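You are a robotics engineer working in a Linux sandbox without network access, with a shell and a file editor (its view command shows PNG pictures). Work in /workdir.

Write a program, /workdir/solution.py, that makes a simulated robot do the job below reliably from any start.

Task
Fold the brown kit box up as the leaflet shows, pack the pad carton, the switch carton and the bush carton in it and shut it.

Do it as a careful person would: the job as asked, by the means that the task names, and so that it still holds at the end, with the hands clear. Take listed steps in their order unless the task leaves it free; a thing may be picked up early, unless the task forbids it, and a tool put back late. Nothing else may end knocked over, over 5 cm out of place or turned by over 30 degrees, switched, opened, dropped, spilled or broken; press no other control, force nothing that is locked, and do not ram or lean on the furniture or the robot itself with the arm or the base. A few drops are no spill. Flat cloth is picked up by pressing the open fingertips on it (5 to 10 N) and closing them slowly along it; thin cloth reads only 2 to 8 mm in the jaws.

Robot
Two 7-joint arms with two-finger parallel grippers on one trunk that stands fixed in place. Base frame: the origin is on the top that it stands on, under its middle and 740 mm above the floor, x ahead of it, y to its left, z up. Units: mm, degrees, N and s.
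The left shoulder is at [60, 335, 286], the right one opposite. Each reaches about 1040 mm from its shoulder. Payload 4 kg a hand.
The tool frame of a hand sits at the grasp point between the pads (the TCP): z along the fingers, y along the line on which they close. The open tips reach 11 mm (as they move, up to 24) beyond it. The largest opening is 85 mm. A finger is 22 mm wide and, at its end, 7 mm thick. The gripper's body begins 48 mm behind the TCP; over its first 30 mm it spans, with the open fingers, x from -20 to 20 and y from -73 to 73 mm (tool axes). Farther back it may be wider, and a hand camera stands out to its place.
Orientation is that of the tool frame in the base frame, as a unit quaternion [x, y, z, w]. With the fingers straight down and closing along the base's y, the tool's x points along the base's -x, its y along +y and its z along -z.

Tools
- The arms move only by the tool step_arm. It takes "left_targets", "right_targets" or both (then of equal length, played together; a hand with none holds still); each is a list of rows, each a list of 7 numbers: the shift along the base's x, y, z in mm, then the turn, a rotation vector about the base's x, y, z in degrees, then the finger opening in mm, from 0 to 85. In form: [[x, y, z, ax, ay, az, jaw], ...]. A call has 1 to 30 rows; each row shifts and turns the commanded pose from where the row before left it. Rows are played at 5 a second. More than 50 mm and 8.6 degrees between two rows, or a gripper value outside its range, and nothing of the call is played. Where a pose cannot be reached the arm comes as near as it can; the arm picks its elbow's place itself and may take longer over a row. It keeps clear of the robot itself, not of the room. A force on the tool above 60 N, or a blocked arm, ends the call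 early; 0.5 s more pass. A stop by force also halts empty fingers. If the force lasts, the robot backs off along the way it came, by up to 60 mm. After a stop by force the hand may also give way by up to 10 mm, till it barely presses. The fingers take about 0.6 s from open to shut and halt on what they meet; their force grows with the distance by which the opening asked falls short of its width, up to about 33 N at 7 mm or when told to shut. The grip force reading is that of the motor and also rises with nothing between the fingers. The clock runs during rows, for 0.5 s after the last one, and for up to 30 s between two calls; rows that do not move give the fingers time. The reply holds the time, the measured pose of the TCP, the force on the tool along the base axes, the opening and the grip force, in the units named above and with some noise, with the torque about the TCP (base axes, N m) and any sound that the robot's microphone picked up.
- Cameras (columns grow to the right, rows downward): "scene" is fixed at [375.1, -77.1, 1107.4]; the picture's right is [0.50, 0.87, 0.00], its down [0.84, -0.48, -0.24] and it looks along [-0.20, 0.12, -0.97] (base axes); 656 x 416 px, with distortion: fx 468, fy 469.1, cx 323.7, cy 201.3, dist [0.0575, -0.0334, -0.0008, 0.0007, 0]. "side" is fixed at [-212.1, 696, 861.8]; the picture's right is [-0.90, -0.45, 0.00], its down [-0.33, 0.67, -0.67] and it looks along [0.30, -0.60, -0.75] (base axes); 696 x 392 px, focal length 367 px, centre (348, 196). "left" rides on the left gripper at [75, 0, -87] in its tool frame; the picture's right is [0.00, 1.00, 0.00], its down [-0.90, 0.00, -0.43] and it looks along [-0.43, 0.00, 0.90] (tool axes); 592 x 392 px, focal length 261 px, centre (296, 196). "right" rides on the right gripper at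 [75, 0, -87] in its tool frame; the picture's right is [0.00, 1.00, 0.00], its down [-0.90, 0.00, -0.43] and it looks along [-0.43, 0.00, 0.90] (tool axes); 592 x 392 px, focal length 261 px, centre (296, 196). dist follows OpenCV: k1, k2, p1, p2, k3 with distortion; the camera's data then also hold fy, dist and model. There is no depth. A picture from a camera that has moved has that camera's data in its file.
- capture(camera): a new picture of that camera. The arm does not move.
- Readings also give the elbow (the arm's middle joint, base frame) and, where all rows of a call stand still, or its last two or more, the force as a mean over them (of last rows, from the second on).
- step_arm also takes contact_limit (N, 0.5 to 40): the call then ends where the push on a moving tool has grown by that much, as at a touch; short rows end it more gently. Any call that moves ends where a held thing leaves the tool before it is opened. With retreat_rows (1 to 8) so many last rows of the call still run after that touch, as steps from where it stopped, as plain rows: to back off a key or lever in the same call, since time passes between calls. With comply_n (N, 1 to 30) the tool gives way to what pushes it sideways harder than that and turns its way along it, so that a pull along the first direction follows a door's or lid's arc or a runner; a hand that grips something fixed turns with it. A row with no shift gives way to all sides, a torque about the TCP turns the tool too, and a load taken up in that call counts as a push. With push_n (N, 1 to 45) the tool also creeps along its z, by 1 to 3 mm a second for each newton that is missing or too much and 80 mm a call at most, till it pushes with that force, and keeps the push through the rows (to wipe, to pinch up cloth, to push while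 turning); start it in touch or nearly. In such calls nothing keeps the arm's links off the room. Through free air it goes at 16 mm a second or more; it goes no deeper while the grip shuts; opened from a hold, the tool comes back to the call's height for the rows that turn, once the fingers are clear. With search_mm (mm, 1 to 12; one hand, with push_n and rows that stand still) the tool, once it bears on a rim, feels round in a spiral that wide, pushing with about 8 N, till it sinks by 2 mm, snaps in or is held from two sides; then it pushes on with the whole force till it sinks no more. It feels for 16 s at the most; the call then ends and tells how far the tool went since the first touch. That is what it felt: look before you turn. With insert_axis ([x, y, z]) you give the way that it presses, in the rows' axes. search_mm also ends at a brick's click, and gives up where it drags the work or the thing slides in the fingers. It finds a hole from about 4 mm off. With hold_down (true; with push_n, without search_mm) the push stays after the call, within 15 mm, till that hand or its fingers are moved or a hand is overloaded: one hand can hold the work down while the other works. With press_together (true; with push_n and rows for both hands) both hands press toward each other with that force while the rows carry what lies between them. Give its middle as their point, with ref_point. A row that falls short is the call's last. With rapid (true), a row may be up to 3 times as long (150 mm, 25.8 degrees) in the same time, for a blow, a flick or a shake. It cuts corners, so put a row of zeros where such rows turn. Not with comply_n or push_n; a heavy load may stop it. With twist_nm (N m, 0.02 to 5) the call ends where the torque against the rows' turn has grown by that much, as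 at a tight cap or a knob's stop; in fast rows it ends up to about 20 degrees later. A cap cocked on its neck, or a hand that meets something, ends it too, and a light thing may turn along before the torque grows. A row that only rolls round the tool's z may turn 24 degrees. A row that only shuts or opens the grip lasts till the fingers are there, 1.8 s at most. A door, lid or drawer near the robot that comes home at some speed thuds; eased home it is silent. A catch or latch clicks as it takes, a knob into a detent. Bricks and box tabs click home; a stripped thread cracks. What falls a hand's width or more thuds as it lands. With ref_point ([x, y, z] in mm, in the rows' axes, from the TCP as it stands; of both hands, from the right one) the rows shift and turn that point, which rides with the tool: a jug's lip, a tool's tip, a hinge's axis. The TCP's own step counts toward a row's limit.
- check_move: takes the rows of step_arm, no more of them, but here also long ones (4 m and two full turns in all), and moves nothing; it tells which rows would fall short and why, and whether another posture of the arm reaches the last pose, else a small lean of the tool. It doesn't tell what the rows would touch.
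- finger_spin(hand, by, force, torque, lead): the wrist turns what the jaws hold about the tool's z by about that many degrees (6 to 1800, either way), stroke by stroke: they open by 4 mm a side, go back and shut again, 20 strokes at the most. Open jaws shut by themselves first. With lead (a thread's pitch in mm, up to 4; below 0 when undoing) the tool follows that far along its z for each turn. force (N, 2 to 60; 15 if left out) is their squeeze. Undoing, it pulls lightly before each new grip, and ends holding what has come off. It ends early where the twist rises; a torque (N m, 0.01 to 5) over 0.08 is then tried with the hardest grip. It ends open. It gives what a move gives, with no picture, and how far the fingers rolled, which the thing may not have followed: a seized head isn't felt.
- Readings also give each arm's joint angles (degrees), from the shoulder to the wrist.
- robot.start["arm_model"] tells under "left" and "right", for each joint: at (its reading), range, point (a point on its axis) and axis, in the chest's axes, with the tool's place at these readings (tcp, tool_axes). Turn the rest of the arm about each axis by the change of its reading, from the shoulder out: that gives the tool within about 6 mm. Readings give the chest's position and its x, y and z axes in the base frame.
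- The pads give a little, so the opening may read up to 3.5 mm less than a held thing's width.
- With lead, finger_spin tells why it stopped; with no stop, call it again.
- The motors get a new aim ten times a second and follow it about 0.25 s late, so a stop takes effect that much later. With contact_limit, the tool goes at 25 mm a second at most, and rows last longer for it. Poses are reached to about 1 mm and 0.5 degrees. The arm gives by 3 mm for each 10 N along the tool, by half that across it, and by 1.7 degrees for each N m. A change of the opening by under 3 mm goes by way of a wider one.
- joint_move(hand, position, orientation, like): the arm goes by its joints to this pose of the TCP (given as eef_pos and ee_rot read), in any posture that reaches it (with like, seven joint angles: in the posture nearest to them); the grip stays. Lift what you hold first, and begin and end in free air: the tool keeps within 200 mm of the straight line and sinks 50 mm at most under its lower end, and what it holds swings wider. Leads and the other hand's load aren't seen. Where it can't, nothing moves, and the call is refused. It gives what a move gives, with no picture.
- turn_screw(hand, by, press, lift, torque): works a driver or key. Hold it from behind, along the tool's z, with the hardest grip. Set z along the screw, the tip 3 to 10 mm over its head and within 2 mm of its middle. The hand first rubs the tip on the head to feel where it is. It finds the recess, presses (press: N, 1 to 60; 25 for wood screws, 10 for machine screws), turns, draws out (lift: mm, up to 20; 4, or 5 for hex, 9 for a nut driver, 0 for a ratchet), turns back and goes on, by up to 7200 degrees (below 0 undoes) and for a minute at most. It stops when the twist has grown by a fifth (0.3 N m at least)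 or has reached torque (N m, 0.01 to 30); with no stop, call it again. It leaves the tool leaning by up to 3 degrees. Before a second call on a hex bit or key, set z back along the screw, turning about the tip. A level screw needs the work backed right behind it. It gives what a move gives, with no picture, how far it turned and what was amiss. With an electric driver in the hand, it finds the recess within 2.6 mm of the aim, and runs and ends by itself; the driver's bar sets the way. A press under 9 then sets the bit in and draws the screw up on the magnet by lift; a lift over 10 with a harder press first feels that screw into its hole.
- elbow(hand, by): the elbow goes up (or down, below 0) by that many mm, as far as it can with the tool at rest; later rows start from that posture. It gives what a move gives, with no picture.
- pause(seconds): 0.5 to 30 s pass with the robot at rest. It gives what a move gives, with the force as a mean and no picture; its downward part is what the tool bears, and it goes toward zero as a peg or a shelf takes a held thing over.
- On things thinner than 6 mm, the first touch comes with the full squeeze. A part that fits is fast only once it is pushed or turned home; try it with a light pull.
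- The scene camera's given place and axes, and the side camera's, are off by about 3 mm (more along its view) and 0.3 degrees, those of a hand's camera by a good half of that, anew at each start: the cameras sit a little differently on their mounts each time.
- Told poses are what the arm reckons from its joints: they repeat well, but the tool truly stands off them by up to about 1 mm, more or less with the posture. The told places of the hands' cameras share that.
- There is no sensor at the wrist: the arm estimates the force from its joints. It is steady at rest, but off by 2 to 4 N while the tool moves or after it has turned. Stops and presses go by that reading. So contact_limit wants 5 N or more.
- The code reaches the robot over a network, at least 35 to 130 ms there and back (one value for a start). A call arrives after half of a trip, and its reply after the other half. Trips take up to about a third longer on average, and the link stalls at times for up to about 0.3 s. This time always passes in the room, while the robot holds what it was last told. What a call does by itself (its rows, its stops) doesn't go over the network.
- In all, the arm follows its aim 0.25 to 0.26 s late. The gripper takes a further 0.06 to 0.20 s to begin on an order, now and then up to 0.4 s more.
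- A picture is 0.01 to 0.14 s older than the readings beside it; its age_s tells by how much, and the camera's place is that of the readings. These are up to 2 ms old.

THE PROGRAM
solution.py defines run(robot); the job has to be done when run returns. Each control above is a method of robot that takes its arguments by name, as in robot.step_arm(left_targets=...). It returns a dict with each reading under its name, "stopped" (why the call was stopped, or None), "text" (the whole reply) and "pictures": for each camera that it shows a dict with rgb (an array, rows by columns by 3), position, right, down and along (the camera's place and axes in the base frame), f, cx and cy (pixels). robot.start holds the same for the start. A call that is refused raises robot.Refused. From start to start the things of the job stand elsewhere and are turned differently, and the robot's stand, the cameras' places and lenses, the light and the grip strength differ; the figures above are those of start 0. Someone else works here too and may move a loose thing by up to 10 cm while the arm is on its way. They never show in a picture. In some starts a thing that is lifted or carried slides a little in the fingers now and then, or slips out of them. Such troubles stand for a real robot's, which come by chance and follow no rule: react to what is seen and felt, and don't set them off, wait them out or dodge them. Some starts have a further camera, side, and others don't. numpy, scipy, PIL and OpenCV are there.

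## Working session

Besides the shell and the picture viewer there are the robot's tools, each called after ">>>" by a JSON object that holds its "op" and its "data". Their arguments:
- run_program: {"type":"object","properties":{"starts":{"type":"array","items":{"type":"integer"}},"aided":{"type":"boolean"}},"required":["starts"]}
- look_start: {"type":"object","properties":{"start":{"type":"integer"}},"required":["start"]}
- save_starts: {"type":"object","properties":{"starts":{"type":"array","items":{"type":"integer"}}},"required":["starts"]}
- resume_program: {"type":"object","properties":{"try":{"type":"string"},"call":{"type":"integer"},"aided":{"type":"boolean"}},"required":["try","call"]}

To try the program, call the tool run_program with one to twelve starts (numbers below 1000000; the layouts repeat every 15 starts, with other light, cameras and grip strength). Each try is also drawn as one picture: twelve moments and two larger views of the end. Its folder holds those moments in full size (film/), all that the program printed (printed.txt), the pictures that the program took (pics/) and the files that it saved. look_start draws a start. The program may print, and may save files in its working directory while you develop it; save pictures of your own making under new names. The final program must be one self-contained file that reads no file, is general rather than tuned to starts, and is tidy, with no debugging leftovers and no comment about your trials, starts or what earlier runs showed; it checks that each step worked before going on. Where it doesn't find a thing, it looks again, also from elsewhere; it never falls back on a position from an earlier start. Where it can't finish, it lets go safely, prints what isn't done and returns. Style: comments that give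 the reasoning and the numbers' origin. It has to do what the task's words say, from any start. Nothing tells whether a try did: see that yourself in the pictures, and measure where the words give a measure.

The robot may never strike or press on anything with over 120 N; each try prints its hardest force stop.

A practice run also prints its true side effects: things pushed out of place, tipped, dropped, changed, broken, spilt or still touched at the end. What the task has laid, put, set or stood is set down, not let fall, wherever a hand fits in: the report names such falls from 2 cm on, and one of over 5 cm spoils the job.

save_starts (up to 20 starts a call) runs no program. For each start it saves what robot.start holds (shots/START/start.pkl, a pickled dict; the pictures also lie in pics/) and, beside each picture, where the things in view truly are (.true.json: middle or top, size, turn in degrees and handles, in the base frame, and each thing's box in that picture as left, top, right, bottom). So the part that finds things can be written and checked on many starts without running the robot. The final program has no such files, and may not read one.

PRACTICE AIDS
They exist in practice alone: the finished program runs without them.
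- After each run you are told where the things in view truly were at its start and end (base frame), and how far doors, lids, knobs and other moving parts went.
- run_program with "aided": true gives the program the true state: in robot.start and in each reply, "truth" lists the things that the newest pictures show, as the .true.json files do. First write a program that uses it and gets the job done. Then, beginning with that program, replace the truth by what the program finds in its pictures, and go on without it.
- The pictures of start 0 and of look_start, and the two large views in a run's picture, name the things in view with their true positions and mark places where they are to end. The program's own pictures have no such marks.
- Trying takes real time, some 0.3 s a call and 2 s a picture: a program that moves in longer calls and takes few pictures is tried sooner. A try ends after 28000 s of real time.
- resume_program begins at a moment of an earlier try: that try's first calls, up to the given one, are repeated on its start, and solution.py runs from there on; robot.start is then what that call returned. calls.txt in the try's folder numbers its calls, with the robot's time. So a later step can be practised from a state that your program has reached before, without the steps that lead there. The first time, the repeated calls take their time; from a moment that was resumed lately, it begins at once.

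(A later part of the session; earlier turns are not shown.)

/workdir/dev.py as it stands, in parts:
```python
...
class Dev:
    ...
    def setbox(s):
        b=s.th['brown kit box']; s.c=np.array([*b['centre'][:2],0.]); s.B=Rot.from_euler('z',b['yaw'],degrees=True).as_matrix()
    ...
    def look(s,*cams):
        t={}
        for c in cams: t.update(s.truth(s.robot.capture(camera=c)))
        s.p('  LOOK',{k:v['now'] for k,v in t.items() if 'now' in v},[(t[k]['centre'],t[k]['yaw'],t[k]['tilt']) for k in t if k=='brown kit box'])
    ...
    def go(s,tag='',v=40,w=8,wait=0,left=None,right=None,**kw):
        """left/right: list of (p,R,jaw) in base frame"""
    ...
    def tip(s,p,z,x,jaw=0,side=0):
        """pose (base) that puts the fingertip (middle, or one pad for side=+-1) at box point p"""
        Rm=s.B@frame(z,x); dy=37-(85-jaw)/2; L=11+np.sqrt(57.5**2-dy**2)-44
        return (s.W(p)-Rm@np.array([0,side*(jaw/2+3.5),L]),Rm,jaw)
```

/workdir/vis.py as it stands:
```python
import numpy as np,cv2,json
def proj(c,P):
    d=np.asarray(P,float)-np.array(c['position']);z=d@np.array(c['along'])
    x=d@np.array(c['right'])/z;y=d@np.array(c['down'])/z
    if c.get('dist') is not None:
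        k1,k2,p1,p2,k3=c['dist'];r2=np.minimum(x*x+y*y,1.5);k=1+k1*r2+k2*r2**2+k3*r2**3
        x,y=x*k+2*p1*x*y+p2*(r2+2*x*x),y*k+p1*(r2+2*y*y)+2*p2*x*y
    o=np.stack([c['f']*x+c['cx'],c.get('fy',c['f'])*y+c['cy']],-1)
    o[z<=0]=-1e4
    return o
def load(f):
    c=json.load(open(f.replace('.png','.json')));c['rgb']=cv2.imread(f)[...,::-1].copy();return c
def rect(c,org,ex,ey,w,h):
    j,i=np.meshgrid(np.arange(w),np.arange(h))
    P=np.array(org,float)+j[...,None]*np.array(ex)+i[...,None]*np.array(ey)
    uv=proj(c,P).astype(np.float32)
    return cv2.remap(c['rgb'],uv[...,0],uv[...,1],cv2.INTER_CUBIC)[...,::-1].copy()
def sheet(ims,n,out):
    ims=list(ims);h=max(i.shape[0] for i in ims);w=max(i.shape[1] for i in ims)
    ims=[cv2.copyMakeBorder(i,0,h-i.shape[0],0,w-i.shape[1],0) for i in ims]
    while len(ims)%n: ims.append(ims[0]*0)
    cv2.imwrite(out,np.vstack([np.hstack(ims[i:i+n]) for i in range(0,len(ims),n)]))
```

>>> {"op": "run_program", "data": {"starts": [9], "aided": true}}

```text
start 9: the program ran to its end; ended at 89 s after 38 calls; force stops 1, the hardest at 67 N; side effects: kit box is still touched; picture: runs/004_start9/film.png
truly, at the start (base frame, mm): brown kit box middle [203.0, 127.0, 2.0], turned -9.0 degrees; pad carton middle [13.0, -109.0, 10.0], turned -87.0 degrees; brown kit box inside top [204.0, 129.0, 3.0], turned -9.0 degrees; switch carton middle [125.0, -213.0, 13.0], turned -52.0 degrees; bush carton middle [267.0, -141.0, 10.0], turned 166.0 degrees; brown kit box right back ear middle [343.0, 218.0, 2.0], turned to 0.0 degrees (shut 90.0, open 0.0); brown kit box right side middle [325.0, 107.0, 2.0], turned to -0.0 degrees (shut 90.0, open 0.0); brown kit box right lid wing middle [351.0,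 331.0, 2.0], turned to 0.0 degrees (shut 90.0, open 0.0); brown kit box right front ear middle [307.0, -4.0, 2.0], turned to -0.0 degrees (shut 90.0, open 0.0); brown kit box back wall middle [222.0, 239.0, 2.0], turned to -0.0 degrees (shut 90.0, open 0.0); brown kit box lid middle [239.0, 345.0, 2.0], turned to 0.0 degrees (shut 90.0, open 0.0); brown kit box front wall middle [185.0, 15.0, 2.0], turned to -0.0 degrees (shut 90.0, open 0.0); brown kit box wall top middle [180.0, -14.0, 2.0], turned to -0.0 degrees (shut 90.0, open 0.0); brown kit box inner wall middle [176.0, -43.0, 2.0], turned to -0.0 degrees (shut 90.0, open 0.0); brown kit box lid flap middle [256.0, 448.0, 2.0], turned to 0.0 degrees (shut 90.0, open 0.0); brown kit box left back ear middle [100.0, 258.0, 2.0], turned to 0.0 degrees (shut 90.0, open 0.0)
truly, at the end (base frame, mm): brown kit box middle [184.0, 127.0, 2.0], turned -7.0 degrees; pad carton middle [13.0, -109.0, 10.0], turned -87.0 degrees; brown kit box inside top [184.0, 129.0, 3.0], turned -7.0 degrees; switch carton middle [125.0, -213.0, 13.0], turned -52.0 degrees; bush carton middle [267.0, -141.0, 10.0], turned 166.0 degrees; brown kit box right side middle [306.0, 113.0, 2.0], turned to 0.0 degrees (shut 90.0, open 0.0); brown kit box front wall middle [170.0, 14.0, 2.0], turned to 0.0 degrees (shut 90.0, open 0.0); brown kit box wall top middle [167.0, -15.0, 2.0], turned to -0.0 degrees (shut 90.0, open 0.0); brown kit box right back ear middle [319.0, 224.0, 2.0], turned to 1.2 degrees (shut 90.0, open 0.0); brown kit box right front ear middle [293.0, 1.0, 2.0], turned to 1.1 degrees (shut 90.0, open 0.0); brown kit box inner wall middle [164.0, -44.0, 2.0], turned to -0.0 degrees (shut 90.0, open 0.0); brown kit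 box left front ear middle [48.0, 30.0, 2.0], turned to -0.0 degrees (shut 90.0, open 0.0); brown kit box left side middle [61.0, 141.0, 2.0], turned to 0.3 degrees (shut 90.0, open 0.0); brown kit box back wall middle [197.0, 239.0, 2.0], turned to 0.0 degrees (shut 90.0, open 0.0); brown kit box right lid wing middle [322.0, 337.0, 2.0], turned to 0.0 degrees (shut 90.0, open 0.0); brown kit box left back ear middle [75.0, 253.0, 2.0], turned to 0.4 degrees (shut 90.0, open 0.0)
truly, parts that move: brown kit box right back ear turns from 90 (shut) to 0 (open) degrees: 0 at the start, 0 to 1.4 on the way, 1.2 at the end; brown kit box right side turns from 90 (shut) to 0 (open) degrees: -0 at the start, -2.8 to -0 on the way, 0 at the end; brown kit box right lid wing turns from 90 (shut) to 0 (open) degrees: 0 at the start, 0 to 0 on the way, 0 at the end; brown kit box right front ear turns from 90 (shut) to 0 (open) degrees: -0 at the start, -0 to 1.3 on the way, 1.1 at the end; brown kit box back wall turns from 90 (shut) to 0 (open) degrees: -0 at the start, -0 to 0.4 on the way, 0 at the end; brown kit box lid turns from 90 (shut) to 0 (open) degrees: 0 at the start, 0 to 0 on the way, 0 at the end; brown kit box front wall turns from 90 (shut) to 0 (open) degrees: -0 at the start, -0 to -0 on the way, 0 at the end; brown kit box wall top turns from 90 (shut) to 0 (open) degrees: -0 at the start, -0 to -0 on the way, -0 at the end
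```

```bash
cd /workdir; cat $(ls -d runs/* | tail -1)/log.txt | sed -E "s/'[a-z ]+': -?0\.[01],? ?//g"
```

```text
park t 2.2 left [149.5 330.2 240.3] err [-0.5  0.2 -0.7] F [-0.1 -2.5 -1.3] w 85.2 q [-69, 27, -73, 106, 27, 68, 176] []
  LOOK {} [([203.0, 127.0, 2.0], -9.0, 0)]
park t 3.7 left [119.5 229.  210.4] err [-0.5 -1.  -0.6] F [-0.7 -0.6  0.6] w 85.2 q [-64, 27, -84, 119, 31, 62, 154] []
  LOOK {} [([203.0, 127.0, 2.0], -9.0, 0)]
park t 6.4 left [171.8 273.1 218.9] err [-28.2 -26.9  -5.3] F [-1.  -1.2  0.1] w 21.5 q [-46, 78, -125, 109, 65, 117, 176] ['left hand out of reach, approached as far as the arm can: row 9 (row 9: joint 6, 7 at its end (1 is at the shoulder); short by 10.0 mm and 7.0 degrees)']
over t 9.4 right [  49.7 -140.4  210. ] err [-0.3 -0.4 -1. ] F [ 2.5 -3.  -5.6] w 85.2 q [10, 32, -75, 109, 34, 66, 163] []
  LOOK {} [([203.0, 127.0, 2.0], -9.0, 0)]
over t 11.1 right [ 20.4   1.1 209.9] err [ 0.4  1.1 -1.1] F [ 4.7 -2.5 -3.7] w 85.2 q [36, 44, -64, 86, 40, 76, 158] []
  LOOK {} [([203.0, 127.0, 2.0], -9.0, 0)]
down t 13.3 right [  5.5 -58.6  33.4] err [ 1.1  0.3 -0.7] F [ 3.6 -3.1 -3.3] w 0.0 q [21, 53, -54, 128, 98, 22, 109] []
press t 15.2 right [  5.6 -58.6  28.7] err [1.2 0.2 4.6] F [ 3.9 -5.2 10.1] w 0.0 q [21, 54, -54, 128, 101, 22, 107] []
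pre t 18.2 left [150.8  13.4  26.7] err [-27.7 -26.6  26.5] F [-2.7  1.4  7.7] w 0.0 q [-8, 93, -90, 88, 59, 101, 166] ['stops so far: 1, the hardest at 67 N', 'stopped in row 11 (left hand): the force on the tool passed its limit at 67 N (the readings are from after the stop); the commanded pose is now the measured one']
  LOOK {'right back ear': 1.4, 'right front ear': 1.3, } [([204.0, 127.0, 2.0], -9.0, 0)]
pre t 19.7 left [160.9  18.6  20.8] err [-25.8 -21.4  30. ] F [-7.4 -5.7 23.8] w 2.8 q [-6, 106, -106, 77, 65, 118, 176] ['left hand out of reach, approached as far as the arm can: row 3 (row 3: joint 6, 7 at its end (1 is at the shoulder); short by 10.0 mm and 7.0 degrees)', 'stops so far: 1, the hardest at 67 N']
in t 21.7 left [135.7  21.5  23.2] err [-21.  -18.5  27.4] F [ 6.9  0.7 14.8] w 0.5 q [-8, 103, -99, 84, 60, 110, 173] ['stops so far: 1, the hardest at 67 N']
fold30 t 23.7 left [130.2  21.8  46.5] err [-24.9 -18.2  22.1] F [-2.1  0.3 -0.4] w 0.0 q [-9, 98, -96, 85, 56, 108, 173] ['stops so far: 1, the hardest at 67 N']
  LOOK {'right back ear': 1.3, 'right front ear': 1.2, 'left side': 0.3, 'left back ear': 0.4} [([184.0, 127.0, 2.0], -7.0, 0)]
off t 26.1 left [131.6  22.2  24.1] err [-22.7 -17.8  26.2] F [ 0.1  1.  10.6] w 0.0 q [-9, 100, -95, 85, 58, 107, 175] ['stops so far: 1, the hardest at 67 N']
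  LOOK {'right back ear': 1.3, 'right front ear': 1.2, 'left side': 0.3, 'left back ear': 0.4} [([184.0, 127.0, 2.0], -7.0, 0)]
fold60 t 28.9 left [118.3  21.7  63.2] err [-25.8 -18.3  22. ] F [-1.1 -1.9 -1.9] w 0.0 q [-9, 97, -97, 88, 53, 108, 170] ['stops so far: 1, the hardest at 67 N']
  LOOK {'right back ear': 1.3, 'right front ear': 1.2, 'left side': 0.3, 'left back ear': 0.4} [([184.0, 127.0, 2.0], -7.0, 0)]
off t 31.6 left [130.8  21.8  26.4] err [-25.4 -18.2  22.1] F [-2.5 -1.3  1.3] w 0.0 q [-9, 100, -95, 85, 57, 107, 175] ['stops so far: 1, the hardest at 67 N']
  LOOK {'right back ear': 1.3, 'right front ear': 1.2, 'left side': 0.3, 'left back ear': 0.4} [([184.0, 127.0, 2.0], -7.0, 0)]
fold90 t 34.8 left [100.3  22.   72.8] err [-25.9 -18.   22.5] F [ 0.1 -0.2 -0.4] w 0.0 q [-10, 96, -97, 92, 52, 106, 168] ['stops so far: 1, the hardest at 67 N']
  LOOK {'right back ear': 1.3, 'right front ear': 1.2, 'left side': 0.3, 'left back ear': 0.4} [([184.0, 127.0, 2.0], -7.0, 0)]
off t 37.6 left [129.3  22.1  46.9] err [-25.8 -17.9  22.5] F [-1.2 -0.7 -0.3] w 0.0 q [-9, 98, -96, 85, 56, 108, 173] ['stops so far: 1, the hardest at 67 N']
  LOOK {'right back ear': 1.3, 'right front ear': 1.2, 'left side': 0.3, 'left back ear': 0.4} [([184.0, 127.0, 2.0], -7.0, 0)]
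fold110 t 40.6 left [87.4 22.3 73.1] err [-25.3 -17.7  22.3] F [-1.4 -1.9  1.1] w 0.0 q [-11, 96, -97, 95, 51, 105, 166] ['stops so far: 1, the hardest at 67 N']
  LOOK {'right back ear': 1.3, 'right front ear': 1.2, 'left side': 0.3, 'left back ear': 0.4} [([184.0, 127.0, 2.0], -7.0, 0)]
off t 43.3 left [123.7  22.1  58.1] err [-25.1 -17.9  21.8] F [-0.9  0.2  1.8] w 0.0 q [-9, 97, -97, 87, 54, 108, 172] ['stops so far: 1, the hardest at 67 N']
  LOOK {'right back ear': 1.3, 'right front ear': 1.2, 'left side': 0.3, 'left back ear': 0.4} [([184.0, 127.0, 2.0], -7.0, 0)]
  LOOK {'right back ear': 1.3, 'right front ear': 1.2, 'left side': 0.3, 'left back ear': 0.4} [([184.0, 127.0, 2.0], -7.0, 0)]
  LOOK {'right back ear': 1.2, 'right front ear': 1.2, 'left side': 0.3, 'left back ear': 0.4} [([184.0, 127.0, 2.0], -7.0, 0)]
  LOOK {'right back ear': 1.2, 'right front ear': 1.1, 'left side': 0.3, 'left back ear': 0.4} [([184.0, 127.0, 2.0], -7.0, 0)]
```

```bash
cd /workdir; python3 - <<'E'
from vis import *
import glob
fs=sorted(glob.glob('runs/004_start9/pics/*_left.png')+glob.glob('runs/004_start9/pics/*_right.png'))
print(fs[:8])
a=np.radians(-9.35);ex=np.array([np.cos(a),np.sin(a),0]);ey=np.array([-np.sin(a),np.cos(a),0]);c=np.array([203.4,127.2,3])
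ims=[]
k=2.6
for f,v1 in((fs[3],370),(fs[5],160),(fs[4],50)):
    im=rect(load(f),c-170*ex+v1*ey,ex/k,-ey/k,int(340*k),int(270*k))
    for u in range(-150,151,50):
        for v in range(-200,351,50):
            p=(int((u+170)*k),int((v1-v)*k)); cv2.drawMarker(im,p,(255,0,0),0,7)
            if u==0: cv2.putText(im,str(v),p,0,.4,(255,0,0))
    ims.append(im)
ims.append(cv2.resize(cv2.imread(fs[8]),None,fx=1.49,fy=1.49))
sheet(ims,2,'tmp/a.jpg')
E
```

```text
['runs/004_start9/pics/000_left.png', 'runs/004_start9/pics/000_right.png', 'runs/004_start9/pics/002_left.png', 'runs/004_start9/pics/004_left.png', 'runs/004_start9/pics/008_right.png', 'runs/004_start9/pics/011_right.png', 'runs/004_start9/pics/016_right.png', 'runs/004_start9/pics/021_right.png']
```

View /workdir/tmp/a.jpg

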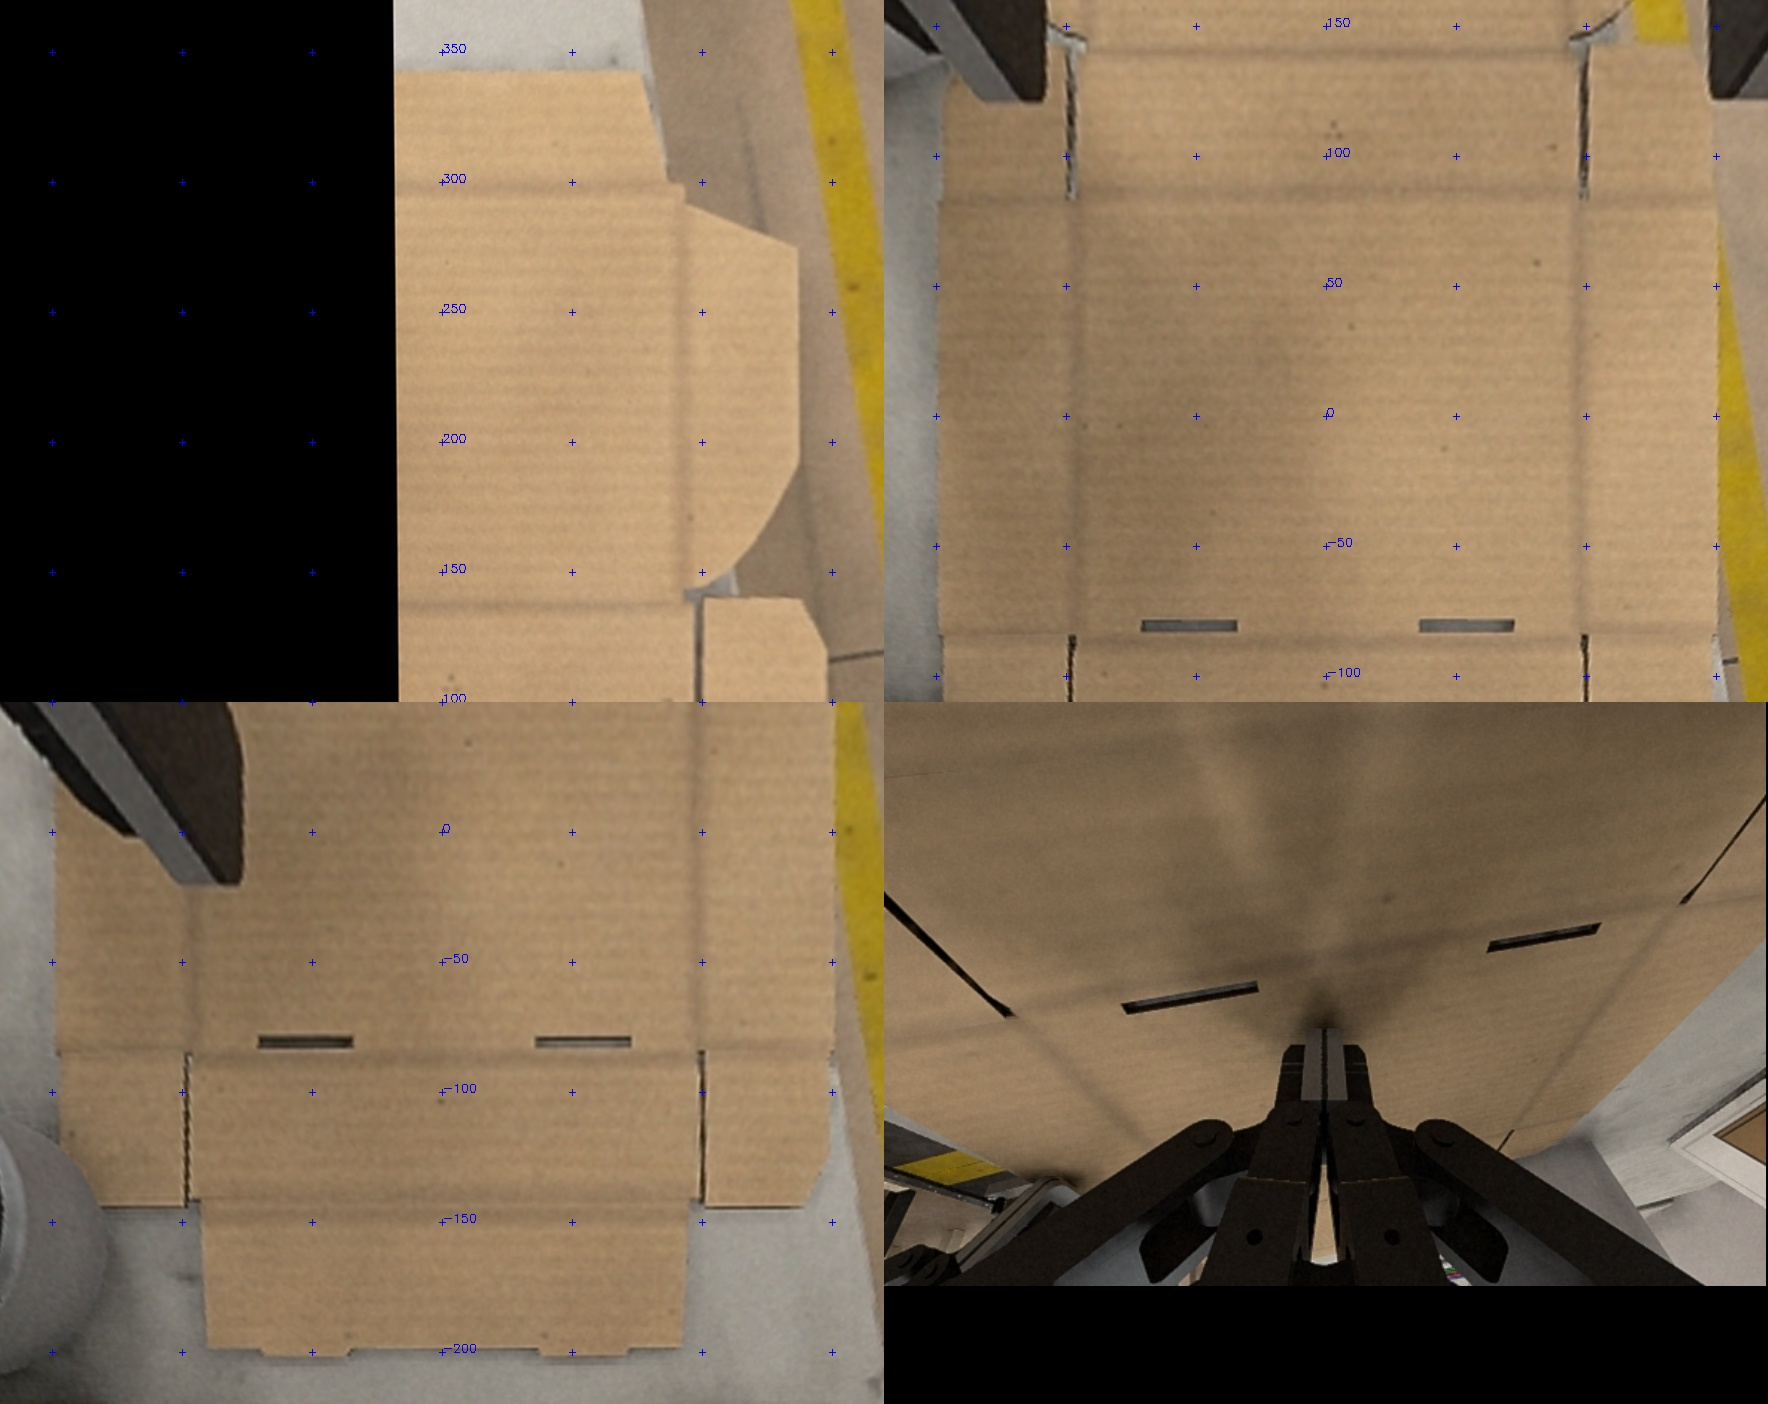

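```bash
cd /workdir
python3 - <<'E'
import pickle,numpy as np
from scipy.spatial.transform import Rotation as Rot
np.set_printoptions(precision=2,suppress=True)
for st in (0,3):
  s=pickle.load(open(f'/workdir/shots/{st}/start.pkl','rb'))
  for h in('left','right'):
    m=s['arm_model'][h]; P=np.array(m['point']+[m['tcp']]);A=np.array(m['axis']+m['tool_axes'])
    for i in range(7):
        R=Rot.from_rotvec(-A[i]/np.linalg.norm(A[i])*m['at'][i],degrees=True)
        P[i+1:]=P[i]+R.apply(P[i+1:]-P[i]);A[i+1:]=R.apply(A[i+1:])
    print(h,P.round(1).tolist(),A.round(2).tolist())
E
```

```text
left [[60.0, 330.0, -128.3], [60.0, 335.4, -0.0], [60.0, 341.7, 210.4], [60.0, 335.4, 420.8], [60.0, 329.0, 629.2], [60.0, 328.8, 735.1], [60.0, 328.7, 902.6], [59.9, 328.7, 1044.6]] [[0.0, 0.0, -1.0], [-0.0, 1.0, 0.0], [0.0, 0.0, 1.0], [-0.0, 1.0, 0.0], [0.0, -0.0, 1.0], [-0.0, 1.0, 0.0], [0.0, -0.0, 1.0], [-1.0, -0.0, 0.0], [0.0, -1.0, -0.0], [0.0, -0.0, 1.0]]
right [[60.0, -330.0, -128.3], [60.0, -335.4, 0.0], [60.0, -341.7, 210.4], [59.9, -335.4, 420.8], [60.0, -329.0, 629.1], [59.9, -328.8, 735.2], [60.0, -328.7, 902.7], [60.0, -328.8, 1044.7]] [[0.0, 0.0, 1.0], [0.0, 1.0, 0.0], [-0.0, 0.0, -1.0], [0.0, 1.0, 0.0], [-0.0, 0.0, -1.0], [-0.0, 1.0, 0.0], [-0.0, 0.0, -1.0], [-1.0, -0.0, 0.0], [0.0, -1.0, -0.0], [0.0, -0.0, 1.0]]
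left [[60.0, 330.0, -128.3], [60.0, 335.3, -0.0], [60.0, 341.8, 210.4], [60.0, 335.4, 420.8], [60.0, 329.0, 629.2], [59.9, 328.8, 735.1], [59.9, 328.6, 902.6], [59.9, 328.6, 1044.6]] [[0.0, 0.0, -1.0], [0.0, 1.0, 0.0], [-0.0, -0.0, 1.0], [-0.0, 1.0, 0.0], [-0.0, -0.0, 1.0], [0.0, 1.0, 0.0], [-0.0, -0.0, 1.0], [-1.0, 0.0, -0.0], [-0.0, -1.0, -0.0], [-0.0, -0.0, 1.0]]
right [[60.0, -330.0, -128.3], [60.0, -335.4, 0.0], [60.0, -341.8, 210.4], [60.0, -335.4, 420.8], [59.9, -329.0, 629.2], [59.9, -328.9, 735.1], [59.9, -328.6, 902.6], [59.9, -328.6, 1044.6]] [[0.0, 0.0, 1.0], [-0.0, 1.0, 0.0], [0.0, -0.0, -1.0], [-0.0, 1.0, -0.0], [0.0, 0.0, -1.0], [-0.0, 1.0, -0.0], [0.0, -0.0, -1.0], [-1.0, -0.0, -0.0], [0.0, -1.0, 0.0], [-0.0, 0.0, 1.0]]
```

```bash
cd /workdir; cat > kin.py <<'E'
import numpy as np
SHOULDER = np.array([60.0, 330.0, 285.7])
UPPER, FORE, HAND = 420.76, 314.36, 309.5
LOW = np.array([-175, -126, -175, 2, -175, -117, -175.0])
HIGH = np.array([175, 126, 175, 145, 175, 117, 175.0])
MIRROR = {'left': np.ones(3), 'right': np.array([1.0, -1.0, 1.0])}
def _r(a, i, j):
    a = np.radians(a); M = np.zeros(np.shape(a) + (3, 3)); M[..., 3 - i - j, 3 - i - j] = 1
    M[..., i, i] = M[..., j, j] = np.cos(a); M[..., j, i] = np.sin(a); M[..., i, j] = -M[..., j, i]
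    return M
def rx(a): return _r(a, 1, 2)
def ry(a): return _r(a, 2, 0)
def rz(a): return _r(a, 0, 1)
def nrm(v): return v / np.maximum(np.linalg.norm(v, axis=-1, keepdims=True), 1e-9)
def fk(hand, q):
    q = np.asarray(q, float); m = MIRROR[hand]
    A = rz(-q[..., 0]) @ ry(q[..., 1]); E = SHOULDER + A @ [0, 11.75, UPPER]
    B = A @ rz(q[..., 2]) @ ry(q[..., 3]); W = E + B @ [0, -12.9, FORE]
    R = B @ rz(q[..., 4]) @ ry(q[..., 5]) @ rz(q[..., 6] + 180)
    return E * m, W * m, (W + HAND * R[..., 2]) * m, R * m * m[:, None]
def ik(hand, p, R, sw, flip=1, sflip=1):
    """sw: swivel deg, 0 = elbow up, + = elbow outward (to the arm's own side when reaching ahead)"""
    m = MIRROR[hand]; R = R * m * m[:, None]; W0 = np.asarray(p) * m - HAND * R[..., 2] - SHOULDER
    s = np.radians(sw)[..., None]; W = W0 + 0 * s
    for _ in range(3):
        d = np.linalg.norm(W, axis=-1, keepdims=True); n = W / d
        far = d[..., 0] - (UPPER + FORE); d = np.clip(d, 110, UPPER + FORE - 0.01)
        side = nrm(np.cross([0, 0, 1.0], n)); up = np.cross(n, side)
        a = (UPPER ** 2 - FORE ** 2 + d * d) / (2 * d)
        E = a * n + np.sqrt(UPPER ** 2 - a * a) * (np.cos(s) * up + np.sin(s) * side)
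        q1 = -np.degrees(np.arctan2(sflip*E[..., 1], sflip*E[..., 0])); q2 = sflip*np.degrees(np.arccos(np.clip(E[..., 2] / UPPER, -1, 1)))
        A = rz(-q1) @ ry(q2); f = np.einsum('...ji,...j->...i', A, n * d - E)
        q3 = np.degrees(np.arctan2(f[..., 1], f[..., 0])); q4 = np.degrees(np.arccos(np.clip(f[..., 2] / FORE, -1, 1)))
        B = A @ rz(q3) @ ry(q4)
        W = W0 - 11.75 * A[..., 1] + 12.9 * B[..., 1]
    C = np.swapaxes(B, -1, -2) @ R * [-1, -1, 1]
    q6 = flip * np.degrees(np.arccos(np.clip(C[..., 2, 2], -1, 1)))
    q5 = np.degrees(np.arctan2(flip * C[..., 1, 2], flip * C[..., 0, 2])); q7 = np.degrees(np.arctan2(flip * C[..., 2, 1], -flip * C[..., 2, 0]))
    return np.stack([q1, q2, q3, np.where(far > 0, -far, q4), q5, q6, q7], -1)
def margin(q): return np.minimum(q - LOW, HIGH - q).min(-1)
def swivel(hand, q):
    E, W, _, _ = fk('left', q); n = nrm(W - SHOULDER); side = nrm(np.cross([0, 0, 1.0], n)); up = np.cross(n, side)
    return np.degrees(np.arctan2(((E - SHOULDER) * side).sum(-1), ((E - SHOULDER) * up).sum(-1)))
def best(hand,p,R):
    sw=np.arange(-70,71,5.); Q=np.concatenate([ik(hand,p,R,sw,f,g) for f in(1,-1) for g in (1,-1)]); sc=np.minimum(margin(Q),35)-np.abs(np.tile(sw,4))*.1
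    return Q[sc.argmax()]
E
python3 - <<'E'
from kin import *
import pickle
from scipy.spatial.transform import Rotation as Rot
np.set_printoptions(precision=1,suppress=True)
for st in(0,3,9,2):
  s=pickle.load(open(f'/workdir/shots/{st}/start.pkl','rb'))
  for h in('left','right'):
    q=np.array(s[h+'_joint angles']);E,W,p,R=fk(h,q);sw=swivel(h,q)
    print(h,p-s[h+'_eef_pos'],sw.round(),q,ik(h,p,R,sw,np.sign(q[5]),np.sign(q[1]))-q)
for q in([-78, 27, -83, 88, 26, 89, 175],[50, 54, -73, 88, 52, 78, 138],[52, 65, -63, 96, 65, 63, 130],[-69, 27, -73, 106, 27, 68, 176],[-46, 78, -125, 109, 65, 117, 176],[10, 32, -75, 109, 34, 66, 163],[21, 53, -54, 128, 98, 22, 109]): print(swivel('left',q))
E
cat > e.py <<'E'
def run(robot):
    d=Dev(robot); d.setbox(); D=[0,0,-1]
    def jm(h,t): 
        q=best(h,t[0],t[1]); d.p('plan',q.round(),margin(q)); d.jm(h,t[0],t[1],q)
    ZH=[0,-.5,-1]; XH=[0,-1,0]
    ZL=[-1,.3,-1.]; XL=[0,-1,0]
    jm('right',d.tip([200,-40,100],ZL,XL,0))
    jm('left',d.tip([20,70,150],ZH,XH,0))
    d.go('down',left=[d.tip([20,70,12],ZH,XH,0)])
    d.go('press',left=[d.tip([20,70,0],ZH,XH,0)],v=4,wait=3)
    d.go('pre',right=[d.tip([185,-40,50],ZL,XL,0),d.tip([185,-40,-20],ZL,XL,0)],wait=3)
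    d.look('left')
    def arc(a,r=38,o=8):
        a=np.radians(a); return [96.5+r*np.cos(a)+o*np.sin(a),-40,1.5+r*np.sin(a)-o*np.cos(a)]
    for a in(30,60,90,110,130):
        d.go('fold%d'%a,right=[d.tip(arc(b),ZL,XL,0) for b in range(max(a-70,-20),a+1,10)],v=10,wait=3)
        d.look('left')
        d.go('off',right=[d.tip(arc(b),ZL,XL,0) for b in range(a,max(a-70,-20)-1,-10)],v=10,wait=3)
        d.look('left')
    for t in(3,10,30):
        robot.pause(seconds=t); d.look('left')
E
cat > lg <<'E'
#!/bin/bash
cat $(ls -d /workdir/runs/* | tail -${1:-1} | head -1)/log.txt | sed -E "s/'[a-z ]+': -?0\.[0-4],? ?//g"
E
chmod +x lg; cat kin.py dev.py e.py > solution.py
```

```text
left [ 0.  -0.  -0.1] 22.0 [  0.8  23.3 -42.3  81.9  15.6  80.7 136.8] [-2.4  1.1 -4.3 -0.1  2.1  0.5 -1.9]
right [ 0.2  0.1 -0.1] 53.0 [-48.1  37.8 -89.3  92.3  37.9  87.7 137.2] [ 0.1  1.1 -1.4  0.   1.1  0.9 -1.2]
left [-0.6  0.3  0.3] -6.0 [ -20.6   18.1   22.9   81.    -7.    82.3 -136.6] [-5.  -0.3 -7.2 -0.2  2.2 -0.2 -2.2]
right [ 0.5 -0.3 -0. ] 3.0 [ 48.1  22.    0.3  72.6  -0.1  85.5 132.3] [-4.3  0.3 -6.9 -0.2  2.6  0.  -2.2]
left [0.2 0.  0. ] 18.0 [ -7.1  18.6 -41.2  93.1  12.7  73.1 143.8] [-3.   1.1 -4.6 -0.1  1.9  0.4 -1.9]
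right [ 0.4 -0.1  0.3] 18.0 [-11.   17.5 -45.4  89.7  12.7  77.9 144.3] [-2.8  1.1 -4.5 -0.1  1.8  0.4 -1.8]
left [ 0.3  0.3 -0.6] 6.0 [ 42.5  25.2  -7.4  86.7   3.3  68.3 129.5] [-3.7  0.5 -5.7 -0.2  2.7  0.2 -2.4]
right [-0.2 -0.4 -0.1] -14.0 [  10.5   17.4   45.9   92.1  -12.8   75.9 -142.8] [-3.7 -0.8 -5.4 -0.1  1.8 -0.4 -1.9]
40.032492196216204
57.47348139848685
56.28587816191207
33.62224269558781
111.07561530486002
38.744631469935555
42.54533392915006
```

>>> {"op": "run_program", "data": {"starts": [2], "aided": true}}

```text
start 2: the program ran to its end; ended at 91 s after 32 calls; force stops 1, the hardest at 60 N; side effects: kit box is still touched; picture: runs/005_start2/film.png
truly, at the start (base frame, mm): brown kit box middle [145.0, -140.0, 2.0], turned 2.0 degrees; pad carton middle [35.0, -564.0, 10.0], turned 75.0 degrees; brown kit box inside top [145.0, -138.0, 3.0], turned 2.0 degrees; switch carton middle [180.0, -418.0, 13.0], turned -165.0 degrees; bush carton middle [178.0, -551.0, 10.0], turned 155.0 degrees; brown kit box right back ear middle [265.0, -24.0, 2.0], turned to 0.0 degrees (shut 90.0, open 0.0); brown kit box right lid wing middle [251.0, 88.0, 2.0], turned to 0.0 degrees (shut 90.0, open 0.0); brown kit box right side middle [268.0, -137.0, 2.0], turned to 0.0 degrees (shut 90.0, open 0.0); brown kit box back wall middle [142.0, -27.0, 2.0], turned to -0.0 degrees (shut 90.0, open 0.0); brown kit box right front ear middle [271.0, -249.0, 2.0], turned to -0.0 degrees (shut 90.0, open 0.0); brown kit box lid middle [139.0, 81.0, 2.0], turned to 0.0 degrees (shut 90.0, open 0.0); brown kit box lid flap middle [136.0, 185.0, 2.0], turned to 0.0 degrees (shut 90.0, open 0.0); brown kit box front wall middle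 [148.0, -253.0, 2.0], turned to -0.0 degrees (shut 90.0, open 0.0); brown kit box wall top middle [148.0, -283.0, 2.0], turned to -0.0 degrees (shut 90.0, open 0.0); brown kit box left back ear middle [19.0, -31.0, 2.0], turned to 0.0 degrees (shut 90.0, open 0.0); brown kit box left lid wing middle [26.0, 82.0, 2.0], turned to 0.0 degrees (shut 90.0, open 0.0)
truly, at the end (base frame, mm): brown kit box middle [128.0, -138.0, 2.0], turned -4.0 degrees; pad carton middle [35.0, -564.0, 10.0], turned 75.0 degrees; brown kit box inside top [128.0, -136.0, 3.0], turned -4.0 degrees; switch carton middle [180.0, -418.0, 13.0], turned -165.0 degrees; bush carton middle [178.0, -551.0, 10.0], turned 155.0 degrees; brown kit box back wall middle [136.0, -25.0, 2.0], turned to 0.3 degrees (shut 90.0, open 0.0); brown kit box right side middle [251.0, -146.0, 8.0], turned to 12.4 degrees (shut 90.0, open 0.0); brown kit box right front ear middle [243.0, -258.0, 8.0], turned to -0.0 degrees (shut 90.0, open 0.0); brown kit box right back ear middle [258.0, -34.0, 8.0], turned to 1.2 degrees (shut 90.0, open 0.0); brown kit box lid middle [143.0, 83.0, 2.0], turned to -0.0 degrees (shut 90.0, open 0.0); brown kit box left back ear middle [13.0, -18.0, 2.0], turned to 1.2 degrees (shut 90.0, open 0.0); brown kit box right lid wing middle [255.0, 79.0, 2.0], turned to 0.0 degrees (shut 90.0, open 0.0); brown kit box left side middle [5.0, -130.0, 2.0], turned to 0.3 degrees (shut 90.0, open 0.0); brown kit box front wall middle [121.0, -251.0, 2.0], turned to -0.1 degrees (shut 90.0, open 0.0); brown kit box wall top middle [119.0, -281.0, 2.0], turned to -0.6 degrees (shut 90.0, open 0.0); brown kit box left lid wing middle [31.0, 94.0, 2.0], turned to 0.6 degrees (shut 90.0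, open 0.0)
truly, parts that move: brown kit box right back ear turns from 90 (shut) to 0 (open) degrees: 0 at the start, 0 to 6.4 on the way, 1.2 at the end; brown kit box right lid wing turns from 90 (shut) to 0 (open) degrees: 0 at the start, 0 to 0 on the way, 0 at the end; brown kit box right side turns from 90 (shut) to 0 (open) degrees: 0 at the start, 0 to 31.2 on the way, 12.4 at the end; brown kit box back wall turns from 90 (shut) to 0 (open) degrees: -0 at the start, -0 to 8.8 on the way, 0.3 at the end; brown kit box right front ear turns from 90 (shut) to 0 (open) degrees: -0 at the start, -0 to -0 on the way, -0 at the end; brown kit box lid turns from 90 (shut) to 0 (open) degrees: 0 at the start, -0.1 to 0.3 on the way, -0 at the end; brown kit box lid flap turns from 90 (shut) to 0 (open) degrees: 0 at the start, 0 to 0 on the way, 0 at the end; brown kit box front wall turns from 90 (shut) to 0 (open) degrees: -0 at the start, -4.9 to -0 on the way, -0.1 at the end
```

```bash
cd /workdir; ./lg
```

```text
plan [  -1.   51.  -19.   88.   -8.   83. -106.] 33.679690282790375
jm t 3.6 right [216.8 -45.  116.9] err [-0.   0.   0.1] F [ 1.2 -3.3  1. ] w 85.1 q [1, 50, -17, 88, -9, 84, -105] []
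plan [ 50.  12. -21. 132. -17.  12.  34.] 13.488268981446367
jm t 9.2 left [ 20.4  80.8 171.8] err [ 0.4 -0.   0.1] F [-0.8 -0.5  0.8] w 85.1 q [52, 12, -20, 132, -18, 12, 35] []
down t 10.7 left [19.7 80.9 33.6] err [-0.3  0.  -0.1] F [-0.9 -0.5  0.1] w 0.0 q [51, 39, -24, 139, -15, -22, 37] []
press t 12.7 left [19.6 81.  29. ] err [-0.4  0.1  7.3] F [-0.6  2.7 17.3] w 0.0 q [51, 41, -24, 140, -15, -24, 37] []
pre t 14.7 right [201.4 -45.2  -3.4] err [-0.3 -0.1 -0.2] F [-0.7 -1.5  0.2] w 0.0 q [1, 63, -15, 91, -7, 69, -102] []
  LOOK {} [([145.0, -140.0, 2.0], 2.0, 0)]
fold30 t 18.2 right [153.8 -45.9  29.5] err [ 3.6 -0.9 -0.8] F [ 5.4 -4.8 -2.9] w 0.0 q [0, 56, -17, 102, -8, 64, -102] []
  LOOK {'back wall': 7.7, 'right side': 18.9, 'right back ear': 6.4, 'left back ear': 7.3, 'front wall': -2.6, 'wall top': -0.6, } [([139.0, -140.0, 13.0], -1.0, 8)]
off t 20.6 right [154.8 -46.8  20.7] err [ 8.5 -1.8 22.9] F [ 2.3 -4.2  3. ] w 0.0 q [1, 57, -16, 101, -8, 65, -102] ['stops so far: 1, the hardest at 60 N', 'stopped in row 8 (right hand): the force on the tool passed its limit at 60 N (the readings are from after the stop); the commanded pose is now the measured one']
  LOOK {'back wall': 6.4, 'right side': 10.9, 'right back ear': 5.5, 'left back ear': 6.0, 'front wall': -1.7, 'wall top': -0.6, } [([138.0, -139.0, 12.0], -1.0, 7)]
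fold60 t 23.7 right [139.8 -45.4  45.5] err [ 0.6 -0.4 -1.7] F [ 4.3 -4.4 -2.1] w 0.0 q [1, 53, -16, 106, -10, 64, -101] ['stops so far: 1, the hardest at 60 N']
  LOOK {'back wall': 8.8, 'right side': 31.2, 'right back ear': 4.7, 'left back ear': 8.7, 'front wall': -4.9, 'wall top': -2.0, 'left lid wing': 0.7} [([131.0, -138.0, 16.0], -3.0, 9)]
off t 27.1 right [154.2 -43.9  17.5] err [ 4.9  1.1 13.7] F [ 8.5 -3.6 38.6] w 8.0 q [1, 58, -16, 101, -9, 64, -101] ['stops so far: 1, the hardest at 60 N']
  LOOK {'back wall': 1.1, 'right side': 14.8, 'right back ear': 1.3, 'left back ear': 1.4, 'front wall': -1.4, 'left lid wing': 0.7, 'wall top': -1.3} [([132.0, -138.0, 3.0], -3.0, 1)]
fold90 t 30.4 right [120.3 -44.1  56.1] err [-0.9  0.9 -0.2] F [ 0.8 -1.   1.5] w 0.3 q [1, 51, -17, 109, -10, 63, -101] ['stops so far: 1, the hardest at 60 N']
  LOOK {'right side': 13.0, 'right back ear': 1.3, 'left back ear': 1.3, 'wall top': -0.7, 'left lid wing': 0.7} [([128.0, -138.0, 2.0], -4.0, 0)]
off t 33.4 right [151.3 -44.6  23.7] err [-0.4  0.4 -0. ] F [-0.3 -1.8  1.3] w 0.3 q [1, 57, -16, 102, -9, 64, -101] ['stops so far: 1, the hardest at 60 N']
  LOOK {'right side': 12.5, 'right back ear': 1.3, 'left back ear': 1.3, 'left lid wing': 0.7, 'wall top': -0.6} [([128.0, -138.0, 2.0], -4.0, 0)]
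fold110 t 36.5 right [107.6 -44.1  56.1] err [-0.2  0.9 -0.6] F [ 1.6 -2.6  1. ] w 0.3 q [1, 50, -17, 112, -11, 61, -101] ['stops so far: 1, the hardest at 60 N']
  LOOK {'right side': 12.5, 'right back ear': 1.3, 'left back ear': 1.3, 'wall top': -0.6, 'inner wall': -0.7} [([128.0, -138.0, 2.0], -4.0, 0)]
off t 39.4 right [146.3 -44.5  36. ] err [-1.2  0.5 -0.6] F [ 0.3 -2.9  0. ] w 0.3 q [1, 55, -16, 104, -9, 64, -101] ['stops so far: 1, the hardest at 60 N']
  LOOK {'right side': 12.5, 'right back ear': 1.3, 'left back ear': 1.3, 'left lid wing': 0.7, 'wall top': -0.6} [([128.0, -138.0, 2.0], -4.0, 0)]
fold130 t 42.6 right [ 93.8 -44.2  52.1] err [-1.2  0.8 -0.4] F [-0.  -3.2  0.3] w 0.3 q [1, 50, -17, 114, -11, 58, -101] ['stops so far: 1, the hardest at 60 N']
  LOOK {'right side': 12.4, 'right back ear': 1.2, 'left back ear': 1.3, 'wall top': -0.6, 'inner wall': -0.7} [([128.0, -138.0, 2.0], -4.0, 0)]
off t 45.5 right [138.4 -44.1  47. ] err [-0.7  1.  -0.2] F [-0.7 -5.5 -1.9] w 0.3 q [1, 53, -17, 105, -9, 64, -102] ['stops so far: 1, the hardest at 60 N']
  LOOK {'right side': 12.4, 'right back ear': 1.2, 'left back ear': 1.3, 'wall top': -0.6, 'left lid wing': 0.7} [([128.0, -138.0, 2.0], -4.0, 0)]
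  LOOK {'right side': 12.4, 'right back ear': 1.2, 'left back ear': 1.3, 'wall top': -0.6, 'left lid wing': 0.6} [([128.0, -138.0, 2.0], -4.0, 0)]
  LOOK {'right side': 12.4, 'right back ear': 1.2, 'left back ear': 1.2, 'wall top': -0.6, 'left lid wing': 0.6} [([128.0, -138.0, 2.0], -4.0, 0)]
  LOOK {'right side': 12.4, 'right back ear': 1.2, 'left back ear': 1.2, 'wall top': -0.6, 'left lid wing': 0.6} [([128.0, -138.0, 2.0], -4.0, 0)]
```

```bash
cd /workdir; cat > e.py <<'E'
def run(robot):
    d=Dev(robot); d.setbox(); D=[0,0,-1]
    def jm(h,t): 
        q=best(h,t[0],t[1]); d.p('plan',q.round(),margin(q)); d.jm(h,t[0],t[1],q)
    ZH=[0.2,-.6,-1]; XH=[1,0,0]
    ZL=[-1,.3,-.6]; XL=[0,-1,0]
    jm('right',d.tip([200,-40,100],ZL,XL,0))
    jm('left',d.tip([40,0,150],ZH,XH,0))
    d.go('down',left=[d.tip([40,0,12],ZH,XH,0)])
    d.go('press',left=[d.tip([40,0,-1],ZH,XH,0)],v=4,wait=3)
    d.go('pre',right=[d.tip([185,-20,50],ZL,XL,0),d.tip([185,-20,-20],ZL,XL,0)],wait=3)
    def arc(a,r=38,o=8):
        a=np.radians(a); return [96.5+r*np.cos(a)+o*np.sin(a),-20,1.5+r*np.sin(a)-o*np.cos(a)]
    c=-20
    for a in(10,30,60,90,110,130):
        d.go('fold%d'%a,right=[d.tip(arc(b),ZL,XL,0) for b in range(c,a+1,10)],v=10,wait=4)
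        d.look('left')
        c=max(a-60,-20)
        d.go('off',right=[d.tip(arc(b),ZL,XL,0) for b in range(a,c-1,-10)],v=10,wait=4)
        d.look('left')
    for t in(30,):
        robot.pause(seconds=t); d.look('left')
E
cat kin.py dev.py e.py > solution.py
```

```text
(no output)
```

>>> {"op": "run_program", "data": {"starts": [2], "aided": true}}

```text
start 2: the program ran to its end; ended at 91 s after 31 calls; force stops 0; side effects: kit box is still touched; kit box right side is still touched; picture: runs/006_start2/film.png
truly, at the start (base frame, mm): brown kit box middle [145.0, -140.0, 2.0], turned 2.0 degrees; pad carton middle [35.0, -564.0, 10.0], turned 75.0 degrees; brown kit box inside top [145.0, -138.0, 3.0], turned 2.0 degrees; switch carton middle [180.0, -418.0, 13.0], turned -165.0 degrees; bush carton middle [178.0, -551.0, 10.0], turned 155.0 degrees; brown kit box right back ear middle [265.0, -24.0, 2.0], turned to 0.0 degrees (shut 90.0, open 0.0); brown kit box right lid wing middle [251.0, 88.0, 2.0], turned to 0.0 degrees (shut 90.0, open 0.0); brown kit box right side middle [268.0, -137.0, 2.0], turned to 0.0 degrees (shut 90.0, open 0.0); brown kit box back wall middle [142.0, -27.0, 2.0], turned to -0.0 degrees (shut 90.0, open 0.0); brown kit box right front ear middle [271.0, -249.0, 2.0], turned to -0.0 degrees (shut 90.0, open 0.0); brown kit box lid middle [139.0, 81.0, 2.0], turned to 0.0 degrees (shut 90.0, open 0.0); brown kit box lid flap middle [136.0, 185.0, 2.0], turned to 0.0 degrees (shut 90.0, open 0.0); brown kit box front wall middle [148.0, -253.0, 2.0], turned to -0.0 degrees (shut 90.0, open 0.0); brown kit box wall top middle [148.0, -283.0, 2.0], turned to -0.0 degrees (shut 90.0, open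 0.0); brown kit box left back ear middle [19.0, -31.0, 2.0], turned to 0.0 degrees (shut 90.0, open 0.0); brown kit box left lid wing middle [26.0, 82.0, 2.0], turned to 0.0 degrees (shut 90.0, open 0.0)
truly, at the end (base frame, mm): brown kit box middle [142.0, -141.0, 2.0], turned 1.0 degrees; pad carton middle [35.0, -564.0, 10.0], turned 75.0 degrees; brown kit box inside top [142.0, -140.0, 3.0], turned 1.0 degrees; switch carton middle [180.0, -418.0, 13.0], turned -165.0 degrees; bush carton middle [178.0, -551.0, 10.0], turned 155.0 degrees; brown kit box right side middle [250.0, -140.0, 26.0], turned to 64.1 degrees (shut 90.0, open 0.0); brown kit box right front ear middle [251.0, -253.0, 25.0], turned to -0.0 degrees (shut 90.0, open 0.0); brown kit box back wall middle [140.0, -28.0, 2.0], turned to 0.0 degrees (shut 90.0, open 0.0); brown kit box right back ear middle [248.0, -28.0, 25.0], turned to 0.0 degrees (shut 90.0, open 0.0); brown kit box front wall middle [143.0, -255.0, 2.0], turned to 0.0 degrees (shut 90.0, open 0.0); brown kit box wall top middle [143.0, -285.0, 2.0], turned to 0.0 degrees (shut 90.0, open 0.0); brown kit box left side middle [18.0, -143.0, 2.0], turned to 0.2 degrees (shut 90.0, open 0.0); brown kit box left back ear middle [17.0, -31.0, 2.0], turned to 0.2 degrees (shut 90.0, open 0.0); brown kit box inner wall middle [144.0, -314.0, 2.0], turned to 0.0 degrees (shut 90.0, open 0.0); brown kit box left front ear middle [20.0, -256.0, 2.0], turned to -0.0 degrees (shut 90.0, open 0.0); brown kit box lid middle [139.0, 80.0, 2.0], turned to -0.0 degrees (shut 90.0, open 0.0)
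truly, parts that move: brown kit box right back ear turns from 90 (shut) to 0 (open) degrees: 0 at the start, 0 to 0 on the way, 0 at the end; brown kit box right lid wing turns from 90 (shut) to 0 (open) degrees: 0 at the start, 0 to 0 on the way, 0 at the end; brown kit box right side turns from 90 (shut) to 0 (open) degrees: 0 at the start, 0 to 115.1 on the way, 64.1 at the end; brown kit box back wall turns from 90 (shut) to 0 (open) degrees: -0 at the start, -0 to -0 on the way, 0 at the end; brown kit box right front ear turns from 90 (shut) to 0 (open) degrees: -0 at the start, -0 to -0 on the way, -0 at the end; brown kit box lid turns from 90 (shut) to 0 (open) degrees: 0 at the start, 0 to 0 on the way, -0 at the end; brown kit box lid flap turns from 90 (shut) to 0 (open) degrees: 0 at the start, 0 to 0 on the way, 0 at the end; brown kit box front wall turns from 90 (shut) to 0 (open) degrees: -0 at the start, -0 to 0.1 on the way, 0 at the end
```

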